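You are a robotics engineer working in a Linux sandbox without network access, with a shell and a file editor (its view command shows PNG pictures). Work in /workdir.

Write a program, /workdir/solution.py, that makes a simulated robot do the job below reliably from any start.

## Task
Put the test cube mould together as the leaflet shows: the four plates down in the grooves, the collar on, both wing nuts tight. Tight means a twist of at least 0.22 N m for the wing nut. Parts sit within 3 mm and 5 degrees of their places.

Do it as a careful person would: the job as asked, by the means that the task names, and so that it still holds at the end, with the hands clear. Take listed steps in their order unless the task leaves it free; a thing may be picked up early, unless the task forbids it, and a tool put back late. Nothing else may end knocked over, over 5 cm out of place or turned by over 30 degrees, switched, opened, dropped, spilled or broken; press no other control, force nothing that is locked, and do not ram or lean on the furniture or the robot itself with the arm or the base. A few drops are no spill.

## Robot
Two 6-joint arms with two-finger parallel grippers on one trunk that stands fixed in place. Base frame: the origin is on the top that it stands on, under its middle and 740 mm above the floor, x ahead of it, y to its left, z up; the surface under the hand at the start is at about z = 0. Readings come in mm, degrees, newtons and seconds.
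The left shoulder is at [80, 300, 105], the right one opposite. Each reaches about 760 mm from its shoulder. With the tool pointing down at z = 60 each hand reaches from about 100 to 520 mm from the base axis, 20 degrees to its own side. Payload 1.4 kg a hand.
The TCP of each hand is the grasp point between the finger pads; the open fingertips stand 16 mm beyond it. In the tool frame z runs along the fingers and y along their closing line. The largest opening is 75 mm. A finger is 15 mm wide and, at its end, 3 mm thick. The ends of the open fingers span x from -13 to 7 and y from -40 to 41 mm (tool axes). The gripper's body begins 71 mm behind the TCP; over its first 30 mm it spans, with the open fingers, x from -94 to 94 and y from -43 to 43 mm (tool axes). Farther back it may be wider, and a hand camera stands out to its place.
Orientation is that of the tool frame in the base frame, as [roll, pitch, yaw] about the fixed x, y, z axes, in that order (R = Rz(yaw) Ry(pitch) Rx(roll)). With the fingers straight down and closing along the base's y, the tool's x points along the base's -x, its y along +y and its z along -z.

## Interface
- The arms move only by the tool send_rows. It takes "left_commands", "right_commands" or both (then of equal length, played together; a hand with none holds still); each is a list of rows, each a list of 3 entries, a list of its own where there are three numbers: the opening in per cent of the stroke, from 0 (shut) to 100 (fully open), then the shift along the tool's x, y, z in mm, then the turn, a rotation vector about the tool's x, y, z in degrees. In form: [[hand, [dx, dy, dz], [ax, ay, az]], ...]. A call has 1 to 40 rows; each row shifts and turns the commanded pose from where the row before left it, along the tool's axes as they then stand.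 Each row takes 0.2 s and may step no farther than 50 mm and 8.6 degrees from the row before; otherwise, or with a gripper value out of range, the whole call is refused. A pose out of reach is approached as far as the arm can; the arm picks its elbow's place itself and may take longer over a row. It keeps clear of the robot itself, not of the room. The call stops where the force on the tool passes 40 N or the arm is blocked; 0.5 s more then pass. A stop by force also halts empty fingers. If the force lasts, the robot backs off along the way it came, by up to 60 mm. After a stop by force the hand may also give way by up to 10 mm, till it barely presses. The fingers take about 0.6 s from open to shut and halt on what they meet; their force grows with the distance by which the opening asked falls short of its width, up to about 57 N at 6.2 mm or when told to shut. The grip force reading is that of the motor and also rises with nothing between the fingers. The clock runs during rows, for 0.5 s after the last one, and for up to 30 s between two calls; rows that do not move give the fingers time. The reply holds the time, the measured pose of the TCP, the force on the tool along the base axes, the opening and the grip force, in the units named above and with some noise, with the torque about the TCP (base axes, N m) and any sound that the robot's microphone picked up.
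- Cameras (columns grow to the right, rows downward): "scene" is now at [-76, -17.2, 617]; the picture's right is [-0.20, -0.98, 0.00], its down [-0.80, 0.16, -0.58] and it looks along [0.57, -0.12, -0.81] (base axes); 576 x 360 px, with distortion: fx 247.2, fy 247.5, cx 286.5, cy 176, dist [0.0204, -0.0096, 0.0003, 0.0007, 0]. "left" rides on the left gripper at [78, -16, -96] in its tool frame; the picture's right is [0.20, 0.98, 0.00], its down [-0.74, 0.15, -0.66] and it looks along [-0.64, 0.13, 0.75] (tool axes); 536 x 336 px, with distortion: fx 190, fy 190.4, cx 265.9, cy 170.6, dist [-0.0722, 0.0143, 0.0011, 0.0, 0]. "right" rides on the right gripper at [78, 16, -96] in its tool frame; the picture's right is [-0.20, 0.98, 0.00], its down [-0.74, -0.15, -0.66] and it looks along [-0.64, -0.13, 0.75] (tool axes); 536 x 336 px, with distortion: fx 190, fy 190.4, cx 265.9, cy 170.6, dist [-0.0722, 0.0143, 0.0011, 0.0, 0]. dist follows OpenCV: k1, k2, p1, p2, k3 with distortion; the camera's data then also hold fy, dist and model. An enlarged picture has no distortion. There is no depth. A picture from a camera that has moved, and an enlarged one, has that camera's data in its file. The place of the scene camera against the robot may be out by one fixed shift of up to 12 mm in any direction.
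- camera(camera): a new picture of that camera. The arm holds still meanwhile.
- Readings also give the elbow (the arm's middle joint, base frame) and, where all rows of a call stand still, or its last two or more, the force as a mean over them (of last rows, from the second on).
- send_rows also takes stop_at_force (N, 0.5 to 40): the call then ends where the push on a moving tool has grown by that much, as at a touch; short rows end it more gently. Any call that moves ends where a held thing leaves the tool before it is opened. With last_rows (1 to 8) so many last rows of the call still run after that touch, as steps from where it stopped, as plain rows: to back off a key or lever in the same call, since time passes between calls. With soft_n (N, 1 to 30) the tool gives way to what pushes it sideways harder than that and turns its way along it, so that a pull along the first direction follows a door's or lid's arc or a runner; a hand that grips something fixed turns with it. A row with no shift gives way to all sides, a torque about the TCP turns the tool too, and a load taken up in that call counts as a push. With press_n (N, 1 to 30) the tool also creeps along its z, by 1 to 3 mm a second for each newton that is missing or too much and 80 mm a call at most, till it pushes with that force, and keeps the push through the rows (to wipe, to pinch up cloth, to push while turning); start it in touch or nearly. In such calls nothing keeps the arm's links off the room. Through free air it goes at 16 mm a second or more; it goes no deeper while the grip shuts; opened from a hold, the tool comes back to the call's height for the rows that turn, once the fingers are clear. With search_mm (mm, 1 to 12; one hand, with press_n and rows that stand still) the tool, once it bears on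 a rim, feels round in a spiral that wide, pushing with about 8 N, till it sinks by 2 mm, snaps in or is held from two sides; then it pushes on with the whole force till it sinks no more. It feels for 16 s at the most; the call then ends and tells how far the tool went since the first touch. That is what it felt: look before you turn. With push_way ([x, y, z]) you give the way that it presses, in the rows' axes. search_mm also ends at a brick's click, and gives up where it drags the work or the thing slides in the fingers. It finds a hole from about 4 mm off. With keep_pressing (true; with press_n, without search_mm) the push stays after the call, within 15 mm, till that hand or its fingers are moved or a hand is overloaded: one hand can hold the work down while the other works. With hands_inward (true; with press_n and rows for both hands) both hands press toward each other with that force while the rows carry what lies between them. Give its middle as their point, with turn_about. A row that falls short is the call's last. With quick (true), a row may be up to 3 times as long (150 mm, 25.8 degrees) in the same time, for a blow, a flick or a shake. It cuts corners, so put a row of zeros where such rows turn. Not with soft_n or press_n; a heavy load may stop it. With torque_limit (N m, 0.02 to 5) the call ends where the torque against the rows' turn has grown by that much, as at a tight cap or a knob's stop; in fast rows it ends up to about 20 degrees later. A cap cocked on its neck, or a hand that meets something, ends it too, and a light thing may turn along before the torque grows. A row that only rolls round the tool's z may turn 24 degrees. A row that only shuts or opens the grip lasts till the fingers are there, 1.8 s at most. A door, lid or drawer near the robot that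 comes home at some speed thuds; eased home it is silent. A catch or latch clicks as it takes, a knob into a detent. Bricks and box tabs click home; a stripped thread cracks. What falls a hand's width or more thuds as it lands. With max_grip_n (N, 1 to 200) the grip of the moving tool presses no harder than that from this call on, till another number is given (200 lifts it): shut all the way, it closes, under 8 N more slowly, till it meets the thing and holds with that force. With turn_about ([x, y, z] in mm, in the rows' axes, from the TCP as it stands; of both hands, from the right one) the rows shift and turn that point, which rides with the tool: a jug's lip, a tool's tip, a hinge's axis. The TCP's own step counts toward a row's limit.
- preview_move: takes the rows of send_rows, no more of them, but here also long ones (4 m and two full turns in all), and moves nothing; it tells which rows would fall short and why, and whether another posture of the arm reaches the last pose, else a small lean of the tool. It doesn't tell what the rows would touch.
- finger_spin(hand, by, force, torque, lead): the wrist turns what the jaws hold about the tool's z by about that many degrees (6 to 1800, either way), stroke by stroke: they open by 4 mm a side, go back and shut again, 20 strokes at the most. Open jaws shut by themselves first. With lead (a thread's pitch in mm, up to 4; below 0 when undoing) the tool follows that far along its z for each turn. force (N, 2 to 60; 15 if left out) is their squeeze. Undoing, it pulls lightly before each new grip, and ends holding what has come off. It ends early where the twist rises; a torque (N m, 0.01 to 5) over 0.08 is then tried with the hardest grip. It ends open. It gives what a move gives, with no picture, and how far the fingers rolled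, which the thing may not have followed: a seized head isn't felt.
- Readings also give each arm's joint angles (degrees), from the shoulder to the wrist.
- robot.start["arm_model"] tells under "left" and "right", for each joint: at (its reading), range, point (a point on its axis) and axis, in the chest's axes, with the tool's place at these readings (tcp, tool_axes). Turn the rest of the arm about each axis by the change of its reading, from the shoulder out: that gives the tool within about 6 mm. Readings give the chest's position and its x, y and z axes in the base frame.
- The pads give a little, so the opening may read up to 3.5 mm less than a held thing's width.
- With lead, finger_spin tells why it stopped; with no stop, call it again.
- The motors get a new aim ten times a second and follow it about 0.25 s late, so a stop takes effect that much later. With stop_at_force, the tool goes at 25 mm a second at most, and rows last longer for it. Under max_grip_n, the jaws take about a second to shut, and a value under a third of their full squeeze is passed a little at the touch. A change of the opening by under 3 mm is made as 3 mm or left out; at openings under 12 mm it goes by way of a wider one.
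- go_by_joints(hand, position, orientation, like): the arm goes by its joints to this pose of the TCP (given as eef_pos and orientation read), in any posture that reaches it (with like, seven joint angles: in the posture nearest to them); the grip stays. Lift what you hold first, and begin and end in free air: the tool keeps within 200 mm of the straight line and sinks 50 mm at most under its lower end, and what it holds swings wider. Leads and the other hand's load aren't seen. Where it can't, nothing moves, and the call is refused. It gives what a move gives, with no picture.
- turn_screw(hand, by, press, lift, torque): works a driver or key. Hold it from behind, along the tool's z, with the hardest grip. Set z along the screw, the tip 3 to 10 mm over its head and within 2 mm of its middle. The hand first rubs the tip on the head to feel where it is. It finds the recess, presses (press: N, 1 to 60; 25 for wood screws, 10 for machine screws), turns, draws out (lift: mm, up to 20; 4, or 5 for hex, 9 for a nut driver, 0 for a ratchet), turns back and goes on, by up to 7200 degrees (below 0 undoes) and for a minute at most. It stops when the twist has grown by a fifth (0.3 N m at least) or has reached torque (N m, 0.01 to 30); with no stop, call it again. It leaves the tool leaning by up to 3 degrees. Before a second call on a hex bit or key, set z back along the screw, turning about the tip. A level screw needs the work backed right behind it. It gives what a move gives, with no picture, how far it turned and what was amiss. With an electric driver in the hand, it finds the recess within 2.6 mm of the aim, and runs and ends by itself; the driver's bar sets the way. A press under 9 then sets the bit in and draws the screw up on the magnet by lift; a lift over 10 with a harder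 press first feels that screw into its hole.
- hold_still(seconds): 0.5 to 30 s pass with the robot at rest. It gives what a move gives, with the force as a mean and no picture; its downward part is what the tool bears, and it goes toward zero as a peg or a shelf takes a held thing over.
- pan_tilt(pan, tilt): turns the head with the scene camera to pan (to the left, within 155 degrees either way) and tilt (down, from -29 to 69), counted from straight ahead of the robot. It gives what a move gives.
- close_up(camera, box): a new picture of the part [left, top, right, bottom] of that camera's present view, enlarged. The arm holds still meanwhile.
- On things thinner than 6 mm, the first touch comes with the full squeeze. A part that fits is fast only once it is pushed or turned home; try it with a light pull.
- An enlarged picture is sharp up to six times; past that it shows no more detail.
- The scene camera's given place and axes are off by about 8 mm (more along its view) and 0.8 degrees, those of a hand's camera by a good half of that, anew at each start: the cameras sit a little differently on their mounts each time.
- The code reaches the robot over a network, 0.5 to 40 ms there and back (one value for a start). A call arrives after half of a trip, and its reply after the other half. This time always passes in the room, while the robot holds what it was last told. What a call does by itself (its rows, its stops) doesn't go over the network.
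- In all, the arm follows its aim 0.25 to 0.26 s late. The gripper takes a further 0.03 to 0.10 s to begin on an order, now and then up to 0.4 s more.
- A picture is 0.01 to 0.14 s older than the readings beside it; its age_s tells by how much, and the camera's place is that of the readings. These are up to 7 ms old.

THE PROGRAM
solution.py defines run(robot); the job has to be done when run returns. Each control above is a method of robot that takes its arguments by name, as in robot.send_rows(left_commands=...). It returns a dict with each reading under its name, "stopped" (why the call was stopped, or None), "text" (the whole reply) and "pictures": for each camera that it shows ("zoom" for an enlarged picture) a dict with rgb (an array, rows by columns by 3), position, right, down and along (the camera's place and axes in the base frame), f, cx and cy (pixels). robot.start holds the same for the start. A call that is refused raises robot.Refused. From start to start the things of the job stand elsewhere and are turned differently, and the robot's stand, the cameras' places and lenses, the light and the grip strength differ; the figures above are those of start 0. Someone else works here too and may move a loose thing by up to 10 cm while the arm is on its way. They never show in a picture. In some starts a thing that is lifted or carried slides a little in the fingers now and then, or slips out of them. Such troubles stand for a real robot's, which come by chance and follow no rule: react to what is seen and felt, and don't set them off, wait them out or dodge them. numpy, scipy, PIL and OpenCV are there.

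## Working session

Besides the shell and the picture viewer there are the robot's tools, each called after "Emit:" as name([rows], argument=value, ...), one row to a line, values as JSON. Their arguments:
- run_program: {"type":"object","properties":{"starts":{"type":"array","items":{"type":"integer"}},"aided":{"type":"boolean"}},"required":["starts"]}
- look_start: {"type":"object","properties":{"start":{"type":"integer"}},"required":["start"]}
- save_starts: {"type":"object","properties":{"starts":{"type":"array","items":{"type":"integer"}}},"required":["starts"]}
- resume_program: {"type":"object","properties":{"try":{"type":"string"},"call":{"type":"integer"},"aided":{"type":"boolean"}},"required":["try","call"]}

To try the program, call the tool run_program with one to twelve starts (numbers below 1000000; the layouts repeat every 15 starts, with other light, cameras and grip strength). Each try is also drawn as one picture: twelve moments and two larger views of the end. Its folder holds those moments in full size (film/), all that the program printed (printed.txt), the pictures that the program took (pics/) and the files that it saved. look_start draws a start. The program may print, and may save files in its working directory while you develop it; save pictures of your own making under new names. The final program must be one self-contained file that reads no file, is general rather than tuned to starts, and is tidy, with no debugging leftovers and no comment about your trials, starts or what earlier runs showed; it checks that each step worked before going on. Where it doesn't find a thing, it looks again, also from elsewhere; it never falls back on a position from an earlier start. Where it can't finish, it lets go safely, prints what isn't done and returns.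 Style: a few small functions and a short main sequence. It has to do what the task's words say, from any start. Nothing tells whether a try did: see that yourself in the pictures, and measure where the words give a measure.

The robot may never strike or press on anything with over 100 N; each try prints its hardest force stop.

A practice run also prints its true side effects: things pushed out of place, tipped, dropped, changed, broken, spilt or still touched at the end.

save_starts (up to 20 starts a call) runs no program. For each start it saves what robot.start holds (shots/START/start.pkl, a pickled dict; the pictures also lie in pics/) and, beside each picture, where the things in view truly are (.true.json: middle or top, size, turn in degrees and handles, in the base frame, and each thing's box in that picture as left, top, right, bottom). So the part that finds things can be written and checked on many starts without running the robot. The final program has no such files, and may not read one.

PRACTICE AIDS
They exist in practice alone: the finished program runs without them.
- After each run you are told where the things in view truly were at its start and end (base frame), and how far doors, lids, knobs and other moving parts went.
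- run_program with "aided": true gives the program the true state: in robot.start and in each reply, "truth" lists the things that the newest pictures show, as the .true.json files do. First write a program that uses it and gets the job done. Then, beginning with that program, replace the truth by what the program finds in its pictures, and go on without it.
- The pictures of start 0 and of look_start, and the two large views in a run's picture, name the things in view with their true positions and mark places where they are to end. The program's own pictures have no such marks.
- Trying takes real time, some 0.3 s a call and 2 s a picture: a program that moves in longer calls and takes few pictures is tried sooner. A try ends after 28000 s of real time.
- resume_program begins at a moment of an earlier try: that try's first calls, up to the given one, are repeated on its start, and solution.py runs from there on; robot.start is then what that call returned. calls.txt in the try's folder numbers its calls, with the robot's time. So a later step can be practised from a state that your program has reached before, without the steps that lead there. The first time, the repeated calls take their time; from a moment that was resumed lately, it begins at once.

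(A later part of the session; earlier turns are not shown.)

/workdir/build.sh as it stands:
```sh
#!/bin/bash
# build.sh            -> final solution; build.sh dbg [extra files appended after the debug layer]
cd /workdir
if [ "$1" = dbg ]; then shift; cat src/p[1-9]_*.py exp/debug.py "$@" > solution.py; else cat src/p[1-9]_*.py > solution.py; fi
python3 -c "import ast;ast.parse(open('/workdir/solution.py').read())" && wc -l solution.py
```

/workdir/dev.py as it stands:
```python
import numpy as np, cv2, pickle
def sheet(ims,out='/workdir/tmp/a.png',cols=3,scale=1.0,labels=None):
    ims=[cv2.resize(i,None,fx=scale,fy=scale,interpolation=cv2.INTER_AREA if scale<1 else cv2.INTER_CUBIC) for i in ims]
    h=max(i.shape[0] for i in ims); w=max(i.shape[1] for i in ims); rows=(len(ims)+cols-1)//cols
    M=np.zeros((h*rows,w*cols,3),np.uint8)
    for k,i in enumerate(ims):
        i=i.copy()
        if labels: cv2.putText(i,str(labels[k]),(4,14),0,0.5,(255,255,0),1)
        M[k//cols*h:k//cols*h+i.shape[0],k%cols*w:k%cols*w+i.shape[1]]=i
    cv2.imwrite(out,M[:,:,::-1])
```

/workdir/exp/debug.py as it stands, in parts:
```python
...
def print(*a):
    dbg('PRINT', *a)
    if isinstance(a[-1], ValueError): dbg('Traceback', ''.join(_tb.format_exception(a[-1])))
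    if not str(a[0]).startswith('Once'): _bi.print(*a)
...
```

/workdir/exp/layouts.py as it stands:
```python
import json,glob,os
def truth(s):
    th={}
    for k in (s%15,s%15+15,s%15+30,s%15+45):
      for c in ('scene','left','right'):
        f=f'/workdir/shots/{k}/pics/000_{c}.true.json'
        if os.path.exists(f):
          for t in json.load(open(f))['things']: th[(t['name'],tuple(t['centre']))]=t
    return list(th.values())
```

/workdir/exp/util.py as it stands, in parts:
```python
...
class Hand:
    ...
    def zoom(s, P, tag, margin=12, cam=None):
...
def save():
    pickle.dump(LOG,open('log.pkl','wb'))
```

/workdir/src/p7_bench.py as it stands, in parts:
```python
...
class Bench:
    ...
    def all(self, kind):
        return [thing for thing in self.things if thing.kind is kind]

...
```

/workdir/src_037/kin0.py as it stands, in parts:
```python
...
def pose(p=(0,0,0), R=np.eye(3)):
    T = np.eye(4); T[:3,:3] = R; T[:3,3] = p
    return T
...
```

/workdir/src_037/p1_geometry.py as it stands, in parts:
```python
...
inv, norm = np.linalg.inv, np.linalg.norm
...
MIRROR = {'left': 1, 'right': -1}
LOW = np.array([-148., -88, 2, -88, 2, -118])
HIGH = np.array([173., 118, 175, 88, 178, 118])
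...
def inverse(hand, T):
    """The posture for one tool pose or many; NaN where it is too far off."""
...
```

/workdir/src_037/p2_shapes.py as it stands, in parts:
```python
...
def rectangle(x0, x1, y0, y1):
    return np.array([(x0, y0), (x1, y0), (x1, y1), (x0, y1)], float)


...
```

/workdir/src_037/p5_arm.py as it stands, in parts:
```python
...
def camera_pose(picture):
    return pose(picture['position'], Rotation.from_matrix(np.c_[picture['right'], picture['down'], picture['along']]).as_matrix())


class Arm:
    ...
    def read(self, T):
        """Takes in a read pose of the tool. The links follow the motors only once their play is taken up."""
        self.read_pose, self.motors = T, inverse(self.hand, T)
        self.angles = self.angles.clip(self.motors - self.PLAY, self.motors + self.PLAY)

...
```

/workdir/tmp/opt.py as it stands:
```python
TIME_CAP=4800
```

View /workdir/tmp/a.png

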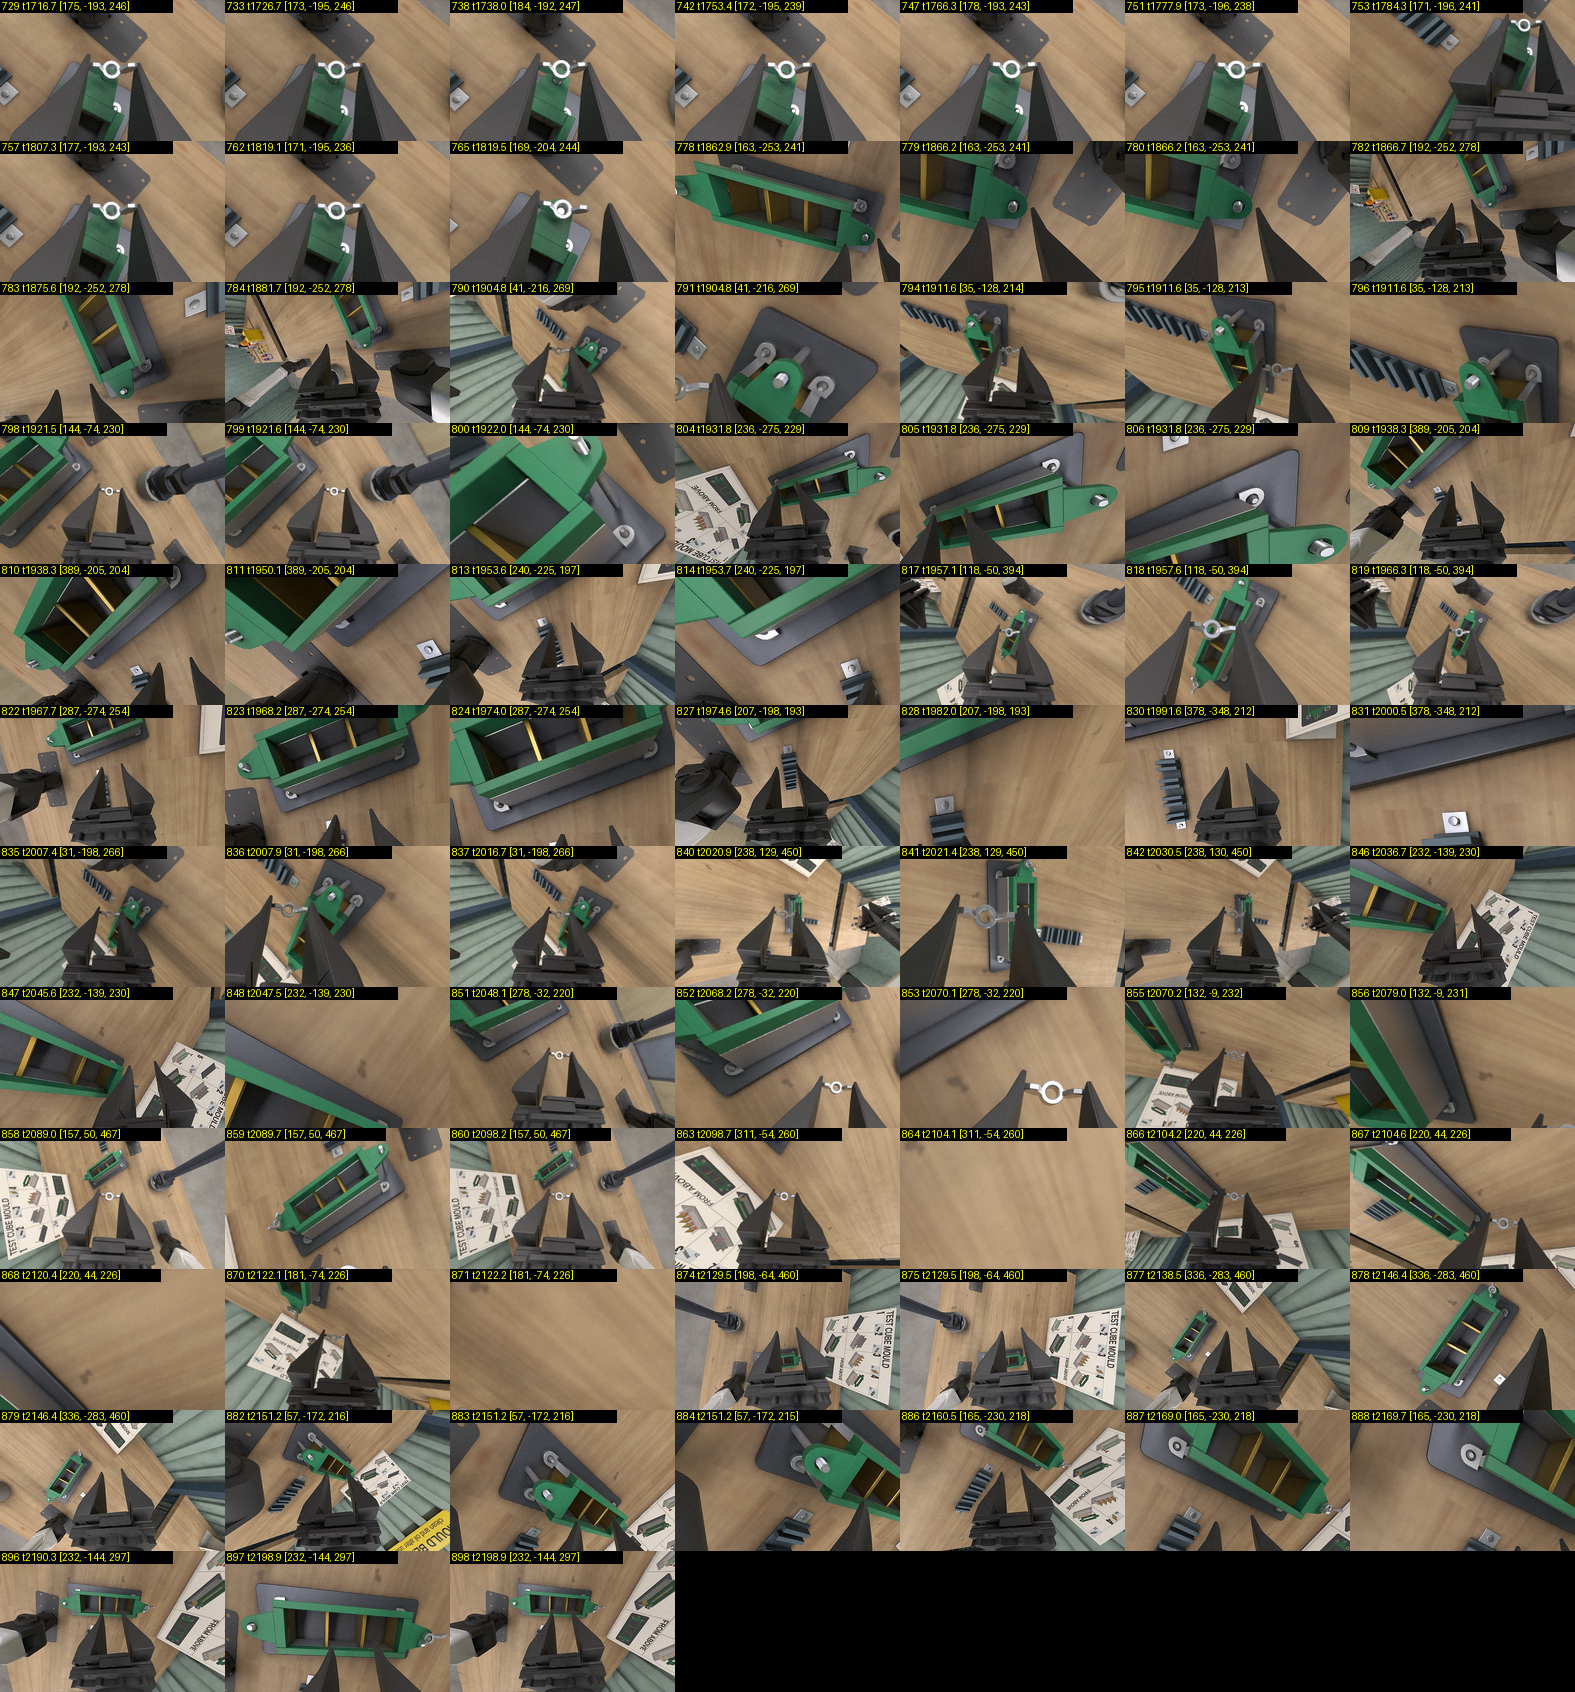

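```bash
cd /workdir && cat > exp/picsheet.py <<'EOF'
import sys,glob,os,json
from PIL import Image,ImageDraw
run,a,b=sys.argv[1],int(sys.argv[2]),int(sys.argv[3]); cols=int(sys.argv[4]) if len(sys.argv)>4 else 5; sc=float(sys.argv[5]) if len(sys.argv)>5 else .55
calls=[(int(l.split()[0]),l.split()[1]) for l in open(f'runs/{run}/calls.txt') if 'close_up' in l]
fs=sorted((int(os.path.basename(f).split('_')[0]),f) for f in glob.glob(f'runs/{run}/pics/*zoom.png'))
assert len(fs)==len(calls),(len(fs),len(calls))
fs=[(n,t,p,f) for (n,t),(p,f) in zip(calls,fs) if a<=n<=b]
w,h=int(536*sc),int(336*sc)
M=Image.new('RGB',(w*cols,h*((len(fs)+cols-1)//cols)))
for k,(n,t,p,f) in enumerate(fs):
    im=Image.open(f).convert('RGB').resize((w,h),Image.LANCZOS); d=ImageDraw.Draw(im); j=json.load(open(f[:-3]+'json'))
    s=f"{n} p{p} t{float(t):.0f} {[round(x) for x in j['position']]}"
    d.rectangle((0,0,6*len(s)+4,12),fill='black'); d.text((2,0),s,fill='yellow'); M.paste(im,(k%cols*w,k//cols*h))
M.save('tmp/a.png'); print(len(fs),M.size)
EOF
python3 - 037_start129 690 735 3 .9 < exp/picsheet.py; sed -n 690,735p runs/037_start129/calls.txt | tr '\n' ';'
```

```text
15 (1446, 1510)
690 1611.2 s close_up;691 1613.8 s send_rows;692 1614.8 s send_rows;693 1623.0 s send_rows;694 1623.0 s close_up;695 1626.3 s send_rows;696 1626.3 s close_up;697 1627.9 s send_rows;698 1629.0 s send_rows;699 1630.1 s send_rows;700 1630.1 s close_up;701 1633.0 s send_rows;702 1634.1 s send_rows;703 1642.2 s send_rows;704 1642.2 s close_up;705 1644.5 s send_rows;706 1646.8 s send_rows;707 1646.8 s close_up;708 1649.0 s send_rows;709 1649.8 s go_by_joints;710 1657.8 s send_rows;711 1659.0 s send_rows;712 1659.7 s go_by_joints;713 1660.4 s send_rows;714 1661.3 s go_by_joints;715 1669.9 s send_rows;716 1673.6 s send_rows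;717 1674.9 s send_rows;718 1683.6 s send_rows;719 1690.3 s send_rows;720 1690.3 s close_up;721 1690.9 s close_up;722 1691.3 s close_up;723 1696.8 s send_rows;724 1696.8 s close_up;725 1696.8 s close_up;726 1697.3 s close_up;727 1706.1 s send_rows;728 1714.6 s send_rows;729 1716.7 s send_rows;730 1725.2 s send_rows;731 1726.7 s send_rows;732 1726.7 s close_up;733 1726.7 s close_up;734 1730.0 s send_rows;735 1730.0 s close_up;
```

View /workdir/tmp/a.png

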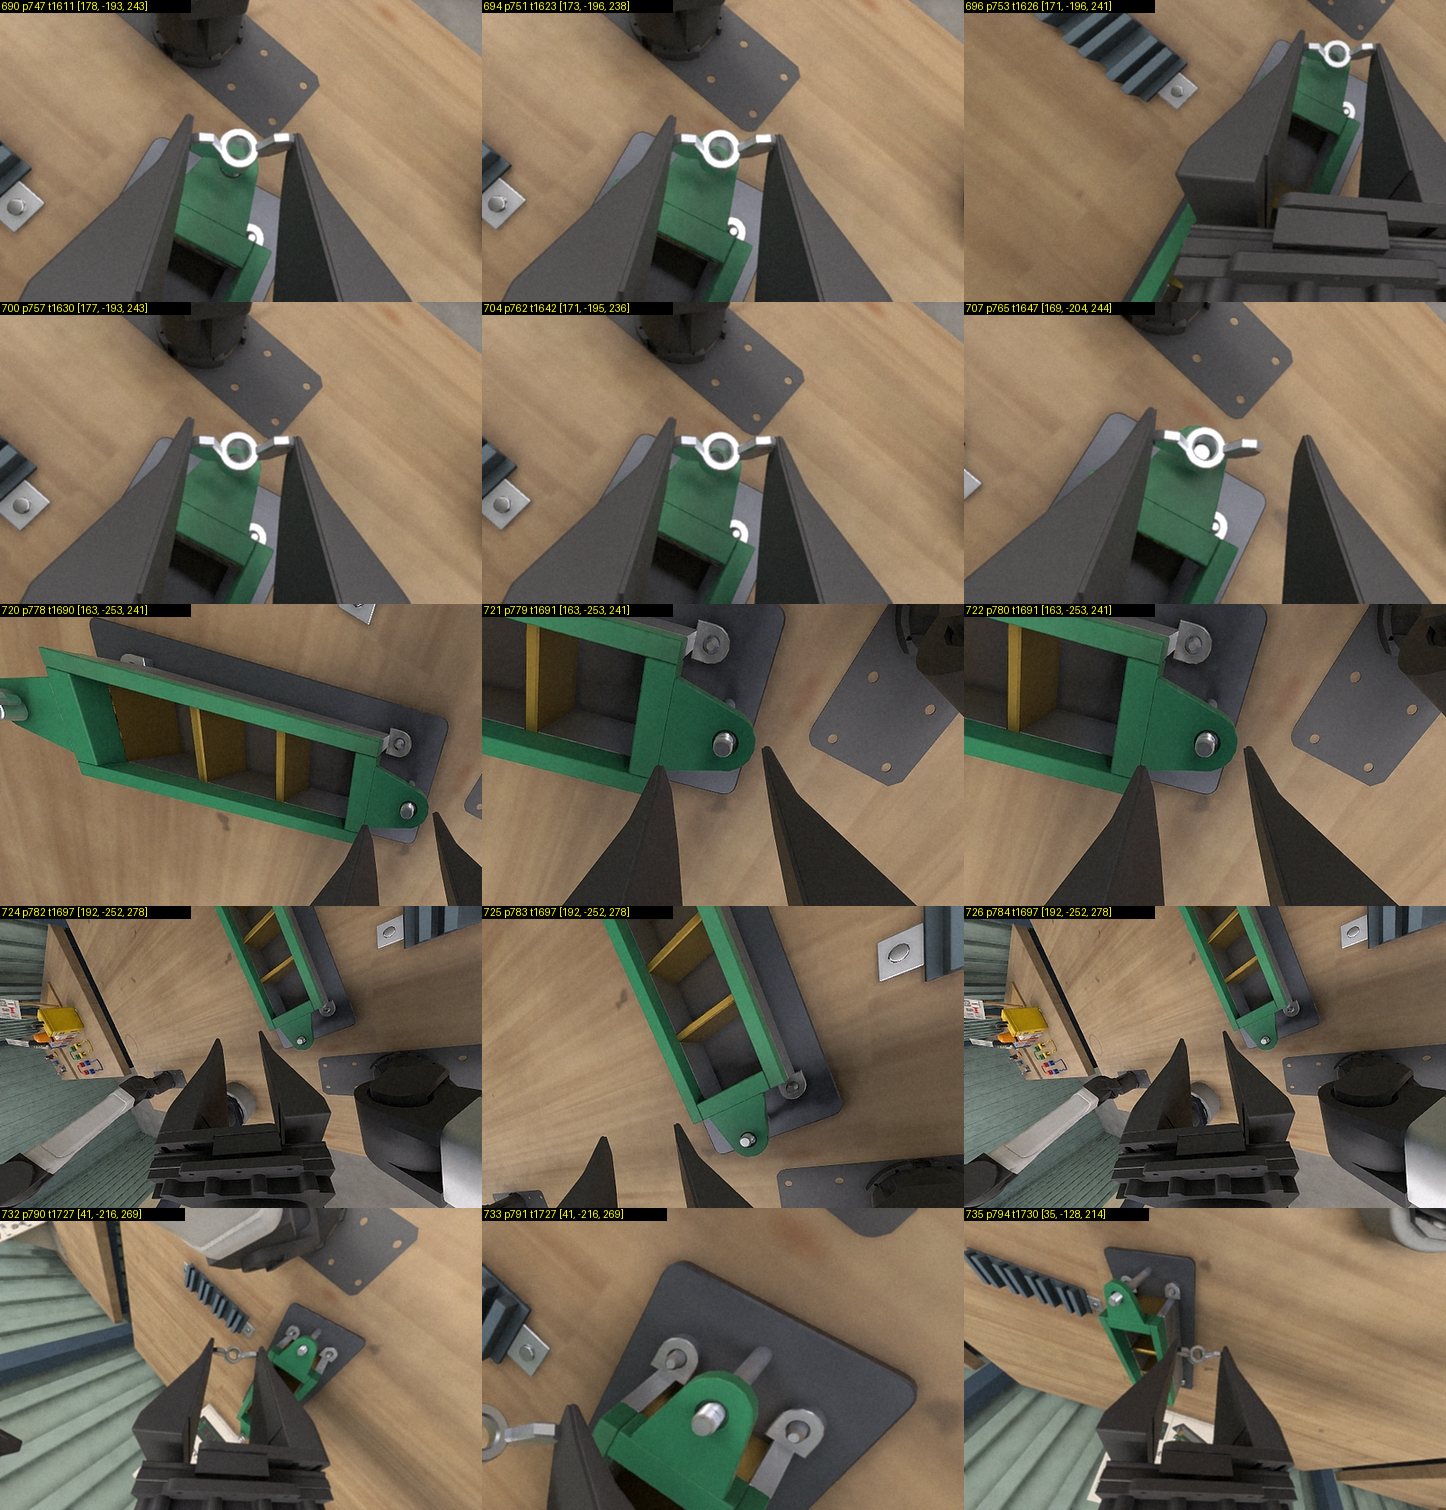

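```bash
cd /workdir && cat exp/load.py | head -20; cat > exp/postures.py <<'EOF'
import sys,glob,os,json
exec(open('exp/load.py').read())
np.set_printoptions(precision=1,suppress=True,linewidth=200)
run,a,b=sys.argv[1],int(sys.argv[2]),int(sys.argv[3])
calls=[(int(l.split()[0]),l.split()[1]) for l in open(f'runs/{run}/calls.txt') if 'close_up' in l]
fs=sorted((int(os.path.basename(f).split('_')[0]),f) for f in glob.glob(f'runs/{run}/pics/*zoom.json'))
def mount(hand):
    s=MIRROR[hand]
    R=np.c_[(.2*s,.98,0),(-.74,.15*s,-.66),(-.64,.13*s,.75)]
    return pose((78,-16*s,-96),Rotation.from_matrix(R).as_matrix())
for (n,t),(p,f) in zip(calls,fs):
    if a<=n<=b:
        C=camera_pose(json.load(open(f))); s=f'{n} t{float(t):.0f}'
        for hand in MIRROR:
            T=C@inv(mount(hand)); q=inverse(hand,T)
            if (q>LOW-1).all() and (q<HIGH+1).all(): s+=f' | {hand} {T[:3,3]} z{np.round(T[:3,2]*100)} q{q}'
        print(s)
EOF
python3 - 037_start129 570 740 < exp/postures.py
```

```text
from dev import *
import glob,time,sys,os
for f in sorted(glob.glob('/workdir/src/p[1-9]_*.py'))+['/workdir/exp/layouts.py']: exec(open(f).read())
np.set_printoptions(precision=2,suppress=True,linewidth=200)
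def fmt(T):
    r = Rotation.from_matrix(T[:3, :3]).as_euler('xyz', degrees=True)
    return f'({T[0,3]:.1f},{T[1,3]:.1f},{T[2,3]:.1f}|{r[0]:.1f},{r[1]:.1f},{r[2]:.1f})'
def loadfit(run,n):
    d=pickle.load(open(f'/workdir/runs/{run}/fits/{n:03d}.pkl','rb'))
    mk=lambda L:[(Shape(s,spacing=99),T) for s,T in L]
    d['likes']=[v.get('like') for v in d['views']]
    d['views']=[View(dict(v,rgb=cv2.imdecode(v['rgb'],1)),v['T'],mk(v['own'])) for v in d['views']]
    d['others']=mk(d['others']); name=d['shape'][2]; d['name']=name
    d['shape']=next((k.shape for k in KINDS if k.name==name),None) or Shape(*d['shape'][:2])
    return d
def draw(view, shape, T, others=[], im=None, colour=(255, 0, 255)):
    if im is None: im = cv2.resize(view.rgb, None, fx=2, fy=2, interpolation=cv2.INTER_CUBIC)
    for u, v in view.project(apply(T, shape.points[seen_edges(view, shape, T, others)])) * 2 + .5:
        cv2.circle(im, (int(u * 8), int(v * 8)), 6, colour, -1, cv2.LINE_AA, 3)
    return im
571 t1366 | left [280.8  75.9  51.7] z[ 65.   7. -76.] q[ 57.3  -2.3 127.8  33.7 125.5  63.5] | right [280.9  75.6  51.7] z[ 65.   7. -76.] q[ 70.2  27.9  91.   40.5 125.7  27.6]
574 t1381 | left [ 110.5 -229.5  154.4] z[-65. -50. -58.] q[ 67.4  41.1  67.2  51.6  38.1 109.5]
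576 t1383 | left [ 145.3 -205.3  129.3] z[-65. -50. -57.] q[ 62.2  42.1  70.9  53.3  36.1 101.6]
577 t1383 | left [ 145.3 -205.2  129.3] z[-65. -50. -57.] q[ 62.2  42.1  70.9  53.3  36.1 101.6]
581 t1388 | left [ 142.6 -204.9  128. ] z[-67. -49. -56.] q[ 62.3  43.2  69.9  54.6  34.7 100.3]
585 t1399 | left [ 144.  -206.1  127.4] z[-67. -50. -56.] q[ 62.2  43.1  70.4  53.4  34.8 100.7]
590 t1406 | left [ 142.4 -205.6  124.8] z[-65. -49. -58.] q[ 62.6  42.9  70.4  53.7  36.2 100. ]
594 t1417 | left [ 142.9 -205.   124.2] z[-68. -48. -55.] q[62.2 44.6 68.7 56.1 34.  99.3]
599 t1424 | left [ 142.7 -205.4  122.7] z[-67. -48. -57.] q[62.4 44.  69.  55.5 35.6 99.6]
603 t1435 | left [ 141.4 -205.1  117. ] z[-68. -46. -57.] q[62.5 45.4 67.9 56.9 35.4 98. ]
605 t1439 | left [ 142.3 -205.8  120.7] z[-68. -47. -57.] q[62.5 45.3 67.3 57.5 35.4 98.3]
609 t1442 | left [ 142.9 -206.5  124.3] z[-67. -48. -57.] q[ 62.5  43.8  69.3  54.8  35.4 100. ]
614 t1463 | left [ 140.3 -205.2  116.1] z[-67. -48. -57.] q[62.7 44.1 70.6 53.7 35.4 99.5]
618 t1468 | left [ 143.6 -205.3  123.3] z[-67. -48. -57.] q[62.3 44.  69.2 55.4 35.3 99.7]
622 t1480 | left [ 137.7 -204.2  117.1] z[-69. -45. -57.] q[62.8 46.  67.  58.4 34.9 96.8]
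627 t1487 | left [ 144.7 -206.   126.5] z[-67. -48. -56.] q[62.2 44.2 68.5 55.9 34.7 99.7]
631 t1496 | left [ 142.1 -208.2  130.3] z[-65. -54. -54.] q[ 62.6  39.6  76.9  44.6  34.7 105.8]
633 t1499 | left [ 141.7 -209.8  129.4] z[-64. -55. -55.] q[ 62.8  39.3  77.3  43.7  35.5 106.7]
637 t1504 | left [ 139.7 -202.7  126.6] z[-69. -48. -54.] q[ 62.4  43.2  70.8  54.5  33.6 100. ]
642 t1524 | left [ 137.5 -203.1  115.8] z[-68. -47. -57.] q[62.8 44.1 70.5 54.9 35.5 99.1]
647 t1531 | left [ 142.2 -203.8  124.4] z[-68. -48. -56.] q[62.3 44.2 69.  56.2 34.5 99.2]
651 t1542 | left [ 140.9 -206.4  127.8] z[-67. -50. -55.] q[62.6 42.7 71.  52.4 34.8 99.9]
656 t1549 | left [ 144.3 -205.7  125.6] z[-68. -49. -55.] q[62.1 44.3 68.7 55.5 34.4 99.1]
660 t1560 | left [ 143.  -210.8  128.6] z[-66. -52. -55.] q[ 62.7  42.2  72.   49.9  35.  103.3]
662 t1563 | left [ 141.8 -211.2  116.5] z[-65. -50. -57.] q[ 62.9  42.9  72.9  49.1  36.  103.9]
665 t1566 | left [ 102.  -229.9  154.4] z[-68. -47. -56.] q[ 68.1  42.8  65.   54.1  36.  108.6]
667 t1569 | left [ 146.3 -205.1  132.6] z[-67. -48. -57.] q[62.  44.2 66.6 58.  35.2 98.1]
668 t1569 | left [ 146.3 -205.1  132.6] z[-67. -48. -57.] q[62.  44.2 66.6 58.  35.2 98.1]
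672 t1573 | left [ 140.6 -206.7  126.9] z[-68. -48. -56.] q[62.6 44.7 67.4 56.7 34.7 98.1]
676 t1585 | left [ 138.1 -210.   127.6] z[-68. -49. -55.] q[63.  44.4 68.3 54.6 34.2 99.6]
681 t1592 | left [ 143.  -207.3  130.5] z[-71. -49. -51.] q[62.  45.6 67.2 56.6 31.4 98.6]
685 t1604 | left [ 138.4 -208.6  119.6] z[-68. -48. -56.] q[63.  44.7 69.3 54.  34.8 99.3]
690 t1611 | left [ 143.3 -206.2  123.7] z[-68. -48. -55.] q[62.3 44.9 68.  56.2 34.3 98.4]
694 t1623 | left [ 140.  -206.2  118. ] z[-68. -46. -57.] q[62.8 46.1 66.2 58.3 35.6 96.6]
696 t1626 | left [ 139.8 -206.7  120.8] z[-67. -46. -58.] q[62.9 45.7 65.9 58.7 36.3 97.1]
700 t1630 | left [ 142.6 -206.8  123.8] z[-68. -48. -56.] q[62.4 44.5 68.6 55.2 34.6 98.7]
704 t1642 | left [ 138.2 -206.8  116.3] z[-68. -46. -57.] q[62.9 45.4 68.1 56.  35.4 97.9]
707 t1647 | left [ 135.7 -204.2  124. ] z[-67. -42. -61.] q[63.4 46.  63.4 63.9 37.9 99.5]
720 t1690 | right [ 147.3 -197.1  130.6] z[ 17. -16. -97.] q[ 78.1 -21.1 123.8  84.4 101.3 -47.1]
721 t1691 | right [ 147.3 -197.1  130.6] z[ 17. -16. -97.] q[ 78.1 -21.1 123.8  84.4 101.3 -47.1]
722 t1691 | right [ 147.3 -197.1  130.6] z[ 17. -16. -97.] q[ 78.1 -21.1 123.8  84.4 101.3 -47.1]
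724 t1697 | right [ 167.8 -175.4  182.8] z[ 44.  40. -80.] q[ 94.2 -52.3 132.1  75.7 118.2 -78.2]
725 t1697 | right [ 167.8 -175.4  182.8] z[ 44.  40. -80.] q[ 94.2 -52.3 132.1  75.7 118.2 -78.2]
726 t1697 | right [ 167.8 -175.4  182.8] z[ 44.  40. -80.] q[ 94.2 -52.3 132.1  75.7 118.2 -78.2]
732 t1727 | left [ 130.4 -246.8  187.5] z[ 18. -66. -73.] q[79.1 24.7 75.2 36.9 93.2 93.9]
733 t1727 | left [ 130.4 -246.8  187.5] z[ 18. -66. -73.] q[79.1 24.7 75.2 36.9 93.2 93.9]
735 t1730 | left [ 130.  -127.7  132.2] z[ 20. -25. -95.] q[78.2 21.8 77.8 64.  98.4 81.8] | right [ 130.  -127.9  132.3] z[ 20. -24. -95.] q[ 72.1  -2.9 107.4  85.8 105.4  45.7]
736 t1730 | left [ 130.  -127.6  132.1] z[ 20. -24. -95.] q[78.2 21.8 77.8 64.  98.4 81.7] | right [ 130.  -127.8  132.2] z[ 20. -24. -95.] q[ 72.1  -2.9 107.4  85.8 105.4  45.7]
737 t1730 | left [ 130.  -127.4  132.1] z[ 20. -24. -95.] q[78.2 21.8 77.7 64.  98.4 81.7] | right [ 130.1 -127.6  132.2] z[ 20. -24. -95.] q[ 72.1  -2.9 107.4  85.7 105.4  45.8]
739 t1738 | left [128.6 -75.3 106.3] z[-47. -52. -71.] q[ 57.5  10.  117.1  38.   47.3 107.5]
740 t1738 | left [128.6 -75.3 106.3] z[-47. -52. -71.] q[ 57.5  10.  117.1  38.   47.3 107.5]
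```

```bash
cd /workdir && python3 - 037_start120 40 200 7 .42 < exp/picsheet.py
```

```text
49 (1575, 987)
```

View /workdir/tmp/a.png

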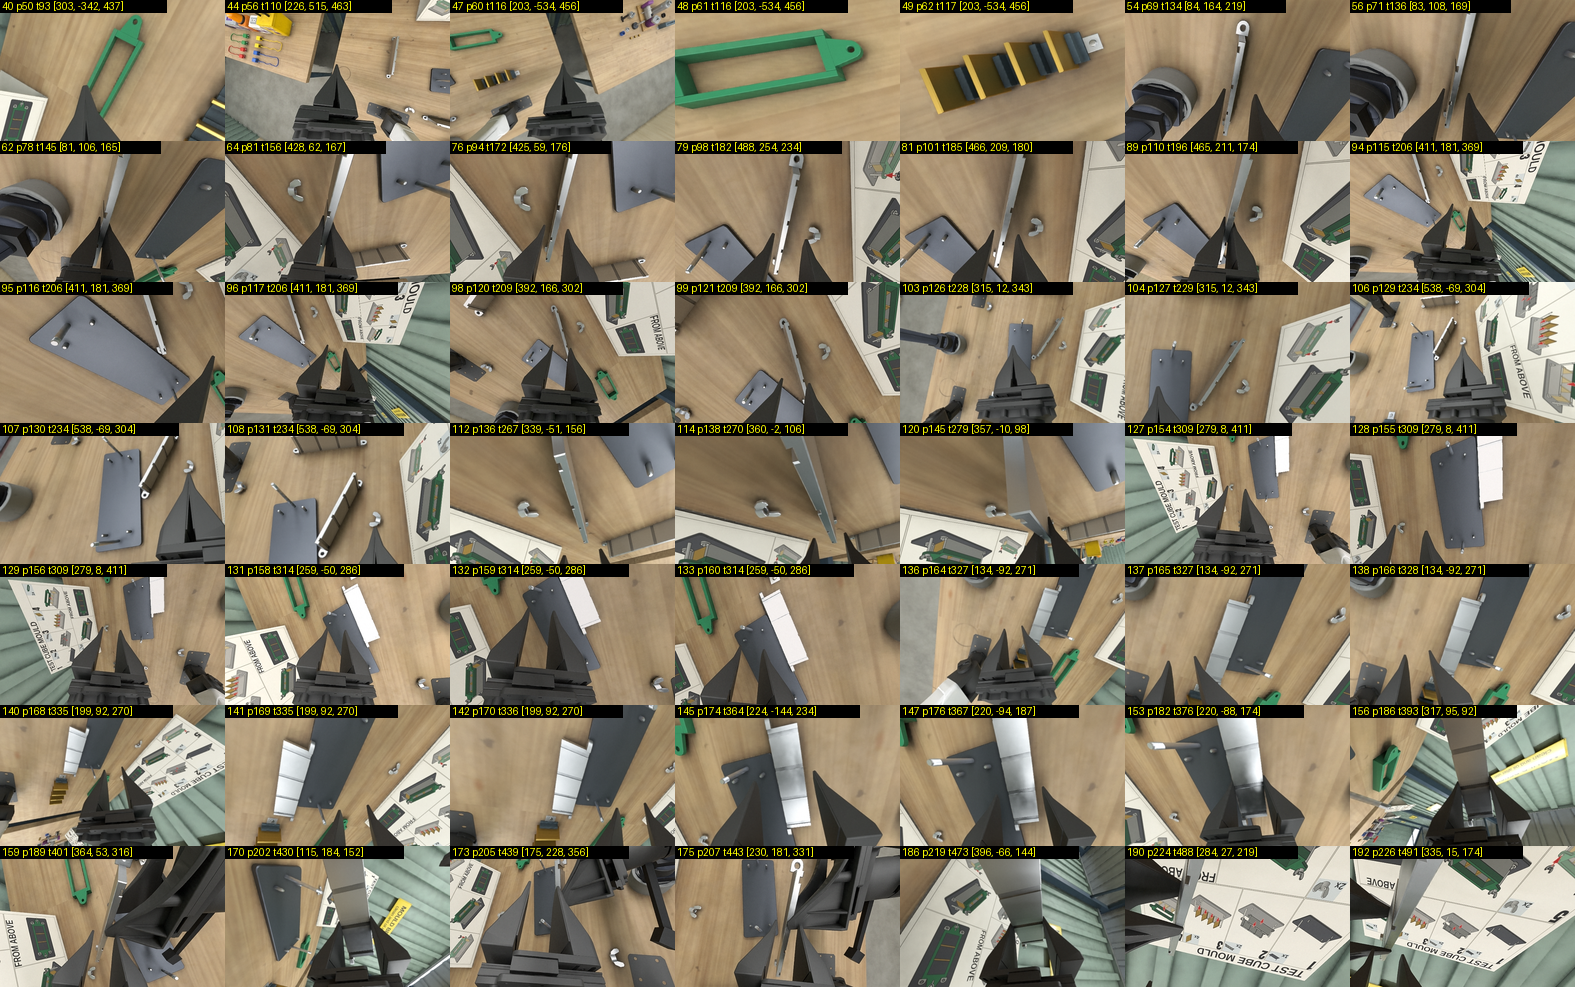

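```bash
cd /workdir && python3 - 037_start120 154 400 6 .5 < exp/picsheet.py; python3 - 037_start120 100 400 < exp/postures.py | awk '{k=$4 $5 $6; if (k!=p) print; p=k}' | cut -c1-190
```

```text
50 (1608, 1512)
103 t228 | right [297.3  10.5 219.8] z[-23.  62. -75.] q[ 31.6  11.3  87.   71.7  49.6 106.2]
106 t234 | right [519.1 -26.1 189. ] z[ -7.  87. -50.] q[ 12.9  48.1  50.2  67.7  30.8 105.5]
112 t267 | right [398.2  53.  122.2] z[ 18.  55. -81.] q[ 42.1  28.6  73.2  46.5  72.9 -18.8]
114 t270 | right [419.9 101.7  71.8] z[ 18.  55. -81.] q[ 44.7  41.2  64.5  41.7  74.5 -16.4]
120 t279 | right [415.1  92.4  58.1] z[ 15.  52. -84.] q[ 44.5  42.   65.2  43.4  74.7 -17. ]
127 t309 | left [334.1  42.1 304. ] z[ 38. -40. -83.] q[ 33.7  -1.   75.   73.1  83.  105. ]
129 t309 | left [334.2  42.1 304. ] z[ 38. -40. -83.] q[ 33.7  -1.   75.   73.1  83.  105. ]
131 t314 | left [300.8 -43.2 168.3] z[  9. -57. -82.] q[ 40.9   5.8 101.8  44.1  68.1 101.7]
136 t327 | right [ 143.8 -126.2  151.4] z[-12.  37. -92.] q[ 31.8 -29.8 127.3  77.   67.7  93.8]
140 t335 | left [276.3  25.4 197.8] z[ 38.   1. -92.] q[ 62.1  18.5  68.1  82.8 110.   -8.3] | right [276.2  25.3 197.7] z[ 38.   1. -92.] q[ 58.3  14.7  71.8  80.9 108.8 101.7]
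145 t364 | right [ 246.5 -106.4  116.9] z[ 10. -38. -92.] q[ 60.4  20.4  89.9  86.5 105.8 -30.2]
147 t367 | right [243.1 -54.   71.1] z[ 11. -35. -93.] q[ 64.8  30.9  84.4  80.9 104.4 -26.8]
153 t376 | right [242.  -42.3  60.5] z[  9. -31. -95.] q[ 64.7  31.8  84.2  78.2 102.3 -26.3]
156 t393 | left [394.3  19.4 153.5] z[ 97. -25.   4.] q[ 59.2  13.7 139.9 -66.7 134.7 -56.9] | right [394.3  19.2 153.4] z[ 97. -25.   4.] q[ 63.9  23.3 124.9 -68.9 168.1  21.2]
159 t401 | left [391.3  35.4 195.5] z[ -3. -72. -70.] q[18.5 19.6 83.7 61.  46.5 80. ]
170 t430 | right [227.2 131.3 166.9] z[ 97.  19. -16.] q[ 87.3  11.7 116.9  -5.5 163.4  87.7]
173 t439 | left [217.1 168.5 254.2] z[ 19. -93. -33.] q[-14.9 -24.4 127.8  85.8  19.4  46.9]
175 t443 | left [219.7 165.2 208.1] z[ -1. -73. -69.] q[ -5.6 -21.4 122.2  86.1  43.7  76.2]
186 t473 | right [503.9 -12.3 177.1] z[42. 91.  8.] q[ 16.3  30.3 111.4 -58.4  41.1  64.3]
190 t488 | left [394.9  16.5 275.7] z[ 95. -26. -19.] q[ 52.2  -8.7 111.8   0.8 126.   10.8] | right [394.9  16.3 275.7] z[ 95. -26. -19.] q[ 63.2  22.8  69.3  43.  164.1  18.5]
192 t491 | left [445.8   5.9 230. ] z[ 95. -26. -20.] q[ 46.6   1.3 112.9 -10.6 120.7  10.4] | right [445.7   5.7 230.1] z[ 95. -26. -20.] q[ 56.6  23.1  81.9  18.1 158.5   4.8]
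203 t530 | right [ 310.9 -121.2  214.2] z[  7.  96. -27.] q[  6.1 -10.8 115.9  42.2  19.1 -25.7]
208 t556 | left [ 262.9 -101.6  237.7] z[ 98. -13. -15.] q[  85.6   19.2  104.5    1.7  165.5 -112.8]
214 t589 | right [277.7 -62.6 191.4] z[  8.  75. -65.] q[ 26.8  -8.3 108.8  47.4  50.4  12.8]
216 t596 | right [ 318.1 -143.4  128.7] z[ 11.  57. -81.] q[  9.8  -0.4 112.6  53.6  56.8  32.1]
218 t606 | right [259.1 -22.6 154.1] z[-32.  92. -25.] q[ 26.6   6.2 117.1  29.9  16.2  -2.9]
221 t616 | right [263.8  69.8 211.4] z[ 13.  97. -21.] q[ 43.4  -5.9 127.9 -16.5  51.8  48.7]
226 t633 | right [ 364.9 -182.2  250.1] z[ 30.  43. -85.] q[ 2.3 -1.1 85.7 74.8 65.3 65. ]
229 t637 | right [431.3 -86.3 232.7] z[ 19.  43. -88.] q[16.5 20.  64.6 76.2 69.4 86.8]
232 t641 | right [291.2 -78.6 248. ] z[ 14.  55. -82.] q[23.7 -4.3 90.4 71.1 63.1 61.9]
237 t654 | left [278.1  93.7 126.3] z[ -3. -58. -81.] q[ 18.   -4.2 120.8  53.   55.9  77.3]
239 t655 | left [278.   93.7 126.3] z[ -3. -58. -81.] q[ 18.   -4.3 120.8  53.   55.9  77.3]
244 t694 | right [281.6 -48.7 118.9] z[  -6.   -4. -100.] q[43.6 25.7 75.2 83.4 89.1 37.5]
246 t697 | left [334.4 -43.2  65.1] z[  -6.   -5. -100.] q[46.8 52.3 43.1 85.1 85.5 29.5] | right [334.3 -43.4  65.1] z[  -6.   -5. -100.] q[39.3 36.9 70.2 77.4 89.7 33.6]
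256 t724 | left [361.6  -4.3 155. ] z[  2. -34. -94.] q[33.6 23.7 74.  70.1 74.4 84.1]
260 t728 | left [287.2 -15.7 304.6] z[  3. -74. -67.] q[34.7  6.7 73.2 66.5 53.6 62.2]
265 t742 | right [ 292.4 -151.7  199.8] z[ 39.  60. -70.] q[  4.3 -27.7 126.6  49.6  55.4  85.7]
269 t749 | right [ 416.3 -110.5  180.7] z[ -3.  88. -48.] q[ 4.  25.2 88.  63.  28.9 62.3]
271 t749 | right [ 416.5 -110.5  180.7] z[ -3.  88. -48.] q[ 4.  25.3 88.  63.  28.9 62.3]
274 t781 | left [237.7 -59.3 114.4] z[ 31.   1. -95.] q[ 65.9  29.1  69.3  74.5 106.5  48.8] | right [237.7 -59.6 114.4] z[ 31.   1. -95.] q[ 55.4   2.3 103.8  63.1 104.3  47.2]
276 t784 | left [288.6 -51.2  62.2] z[ 30.   1. -95.] q[ 59.   33.   75.3  63.1 105.   40.9] | right [288.6 -51.4  62.2] z[ 30.   1. -95.] q[ 48.7  11.8 105.1  51.2 102.5  41.3]
283 t815 | left [329.3 -36.4 111.4] z[   4.   -2. -100.] q[  57.2   29.6   70.6   77.7   91.4 -114. ]
285 t819 | left [281.3 -51.3  69. ] z[   3.   -6. -100.] q[  63.6   25.5   86.3   64.2   90.  -107. ]
293 t830 | left [275.6 -49.6  68.6] z[   2.   -4. -100.] q[  64.3   25.9   85.7   65.9   90.2 -106.9]
296 t846 | left [ 237.1 -119.9  168.1] z[-28. -86. -43.] q[51.1 13.3 99.6 18.3 40.7  0.2]
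301 t877 | right [ 224.1 -132.7  166.3] z[ 81.  -2. -59.] q[ 87.4 -16.4 131.4  63.2 143.7 -58.7]
314 t921 | left [292.8  29.4 175.4] z[-11. -99.   5.] q[ 20.8   7.9 142.4 -71.1  14.9  57.3]
318 t940 | right [293.2   6.6 247.8] z[ 65. -13. -74.] q[  74.5   15.9   74.8   85.7  131.8 -102.1]
320 t943 | right [291.9  11.1 200.4] z[ 62. -13. -77.] q[  74.2   15.8   84.3   76.5  129.2 -100.8]
```

View /workdir/tmp/a.png

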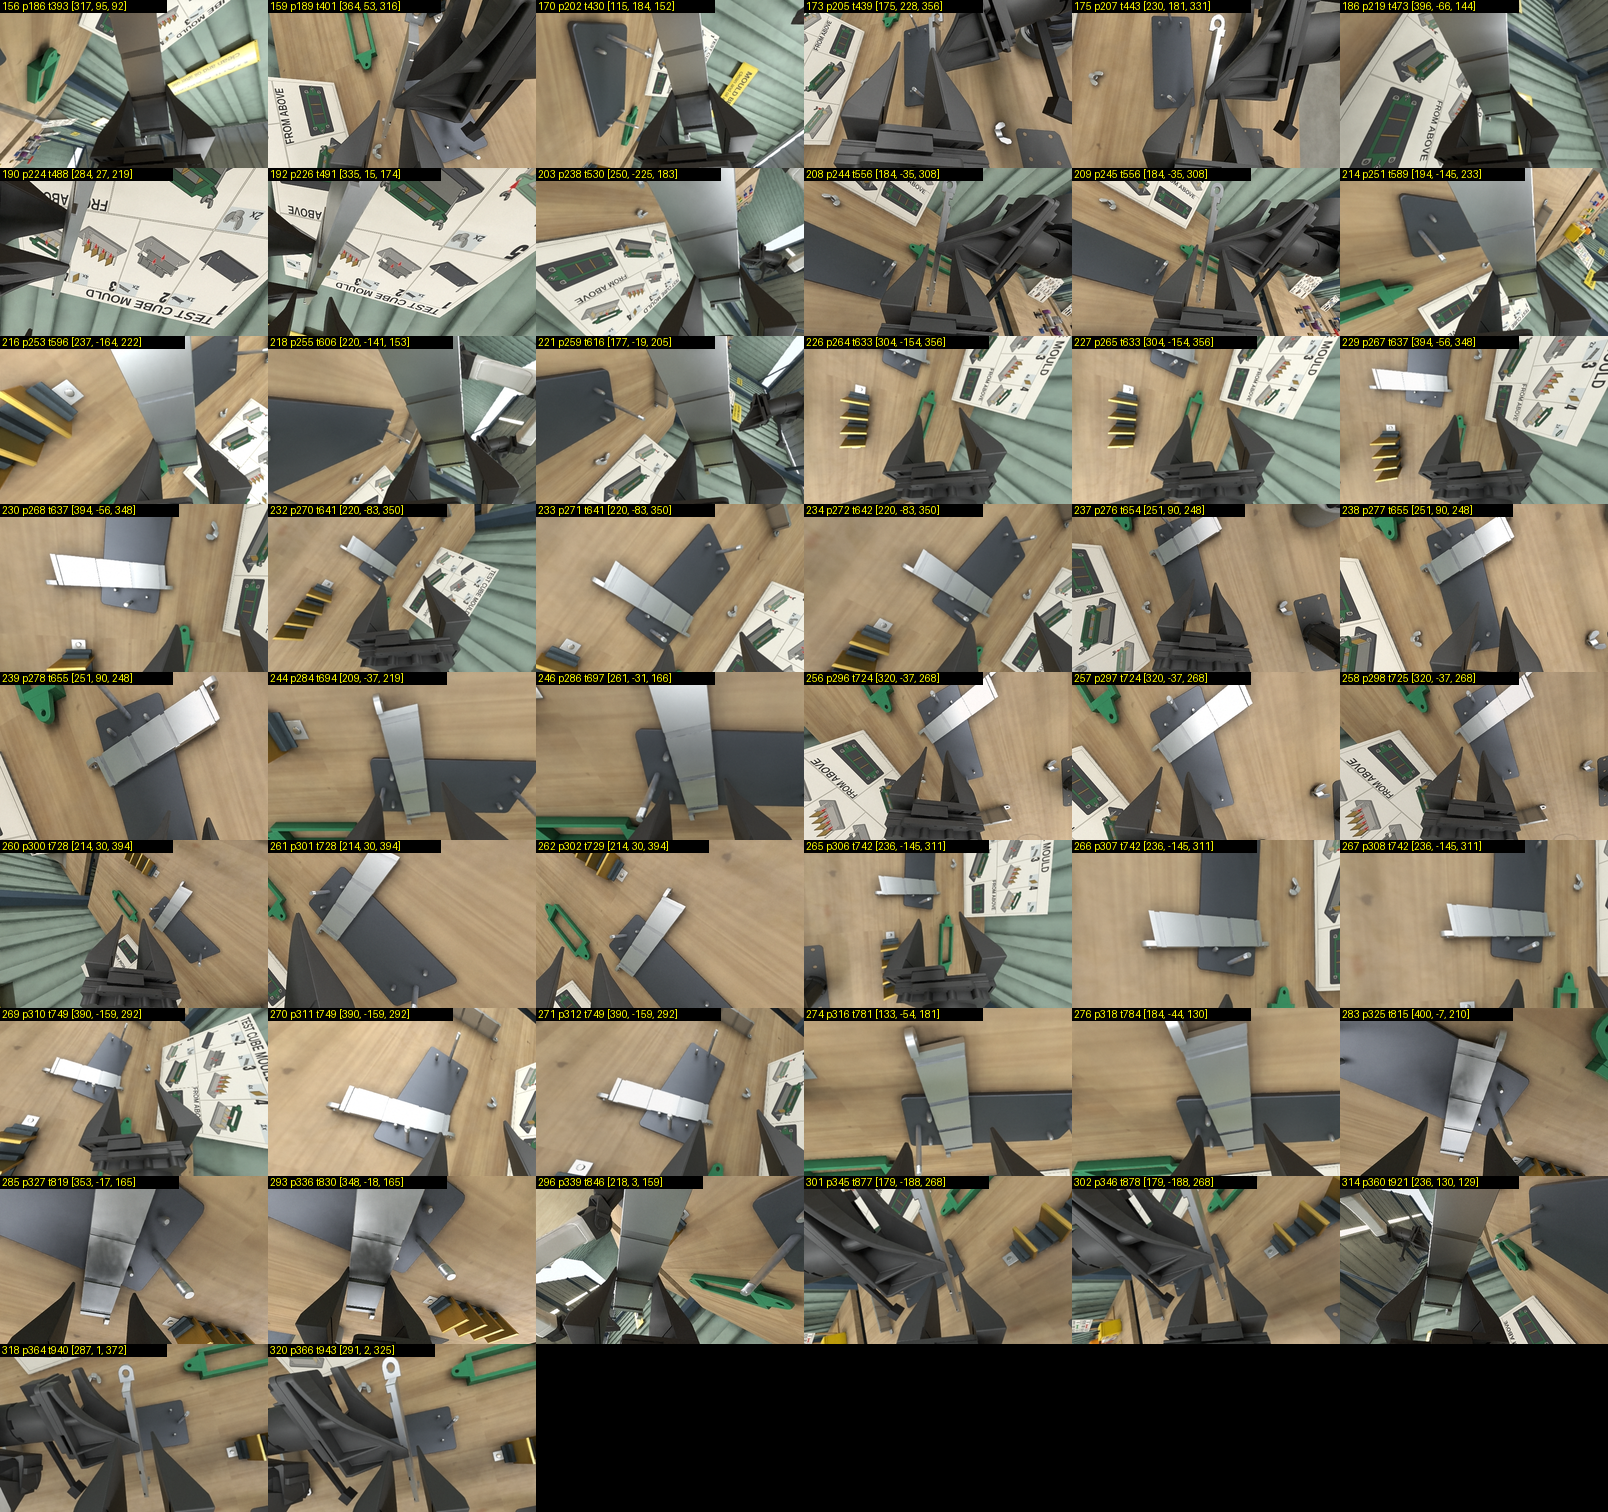

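```bash
cd /workdir && cp solution.py tmp/final_037.py && echo "TIME_CAP=1900" > tmp/opt.py && ./build.sh dbg tmp/opt.py
```

```text
2412 solution.py
```

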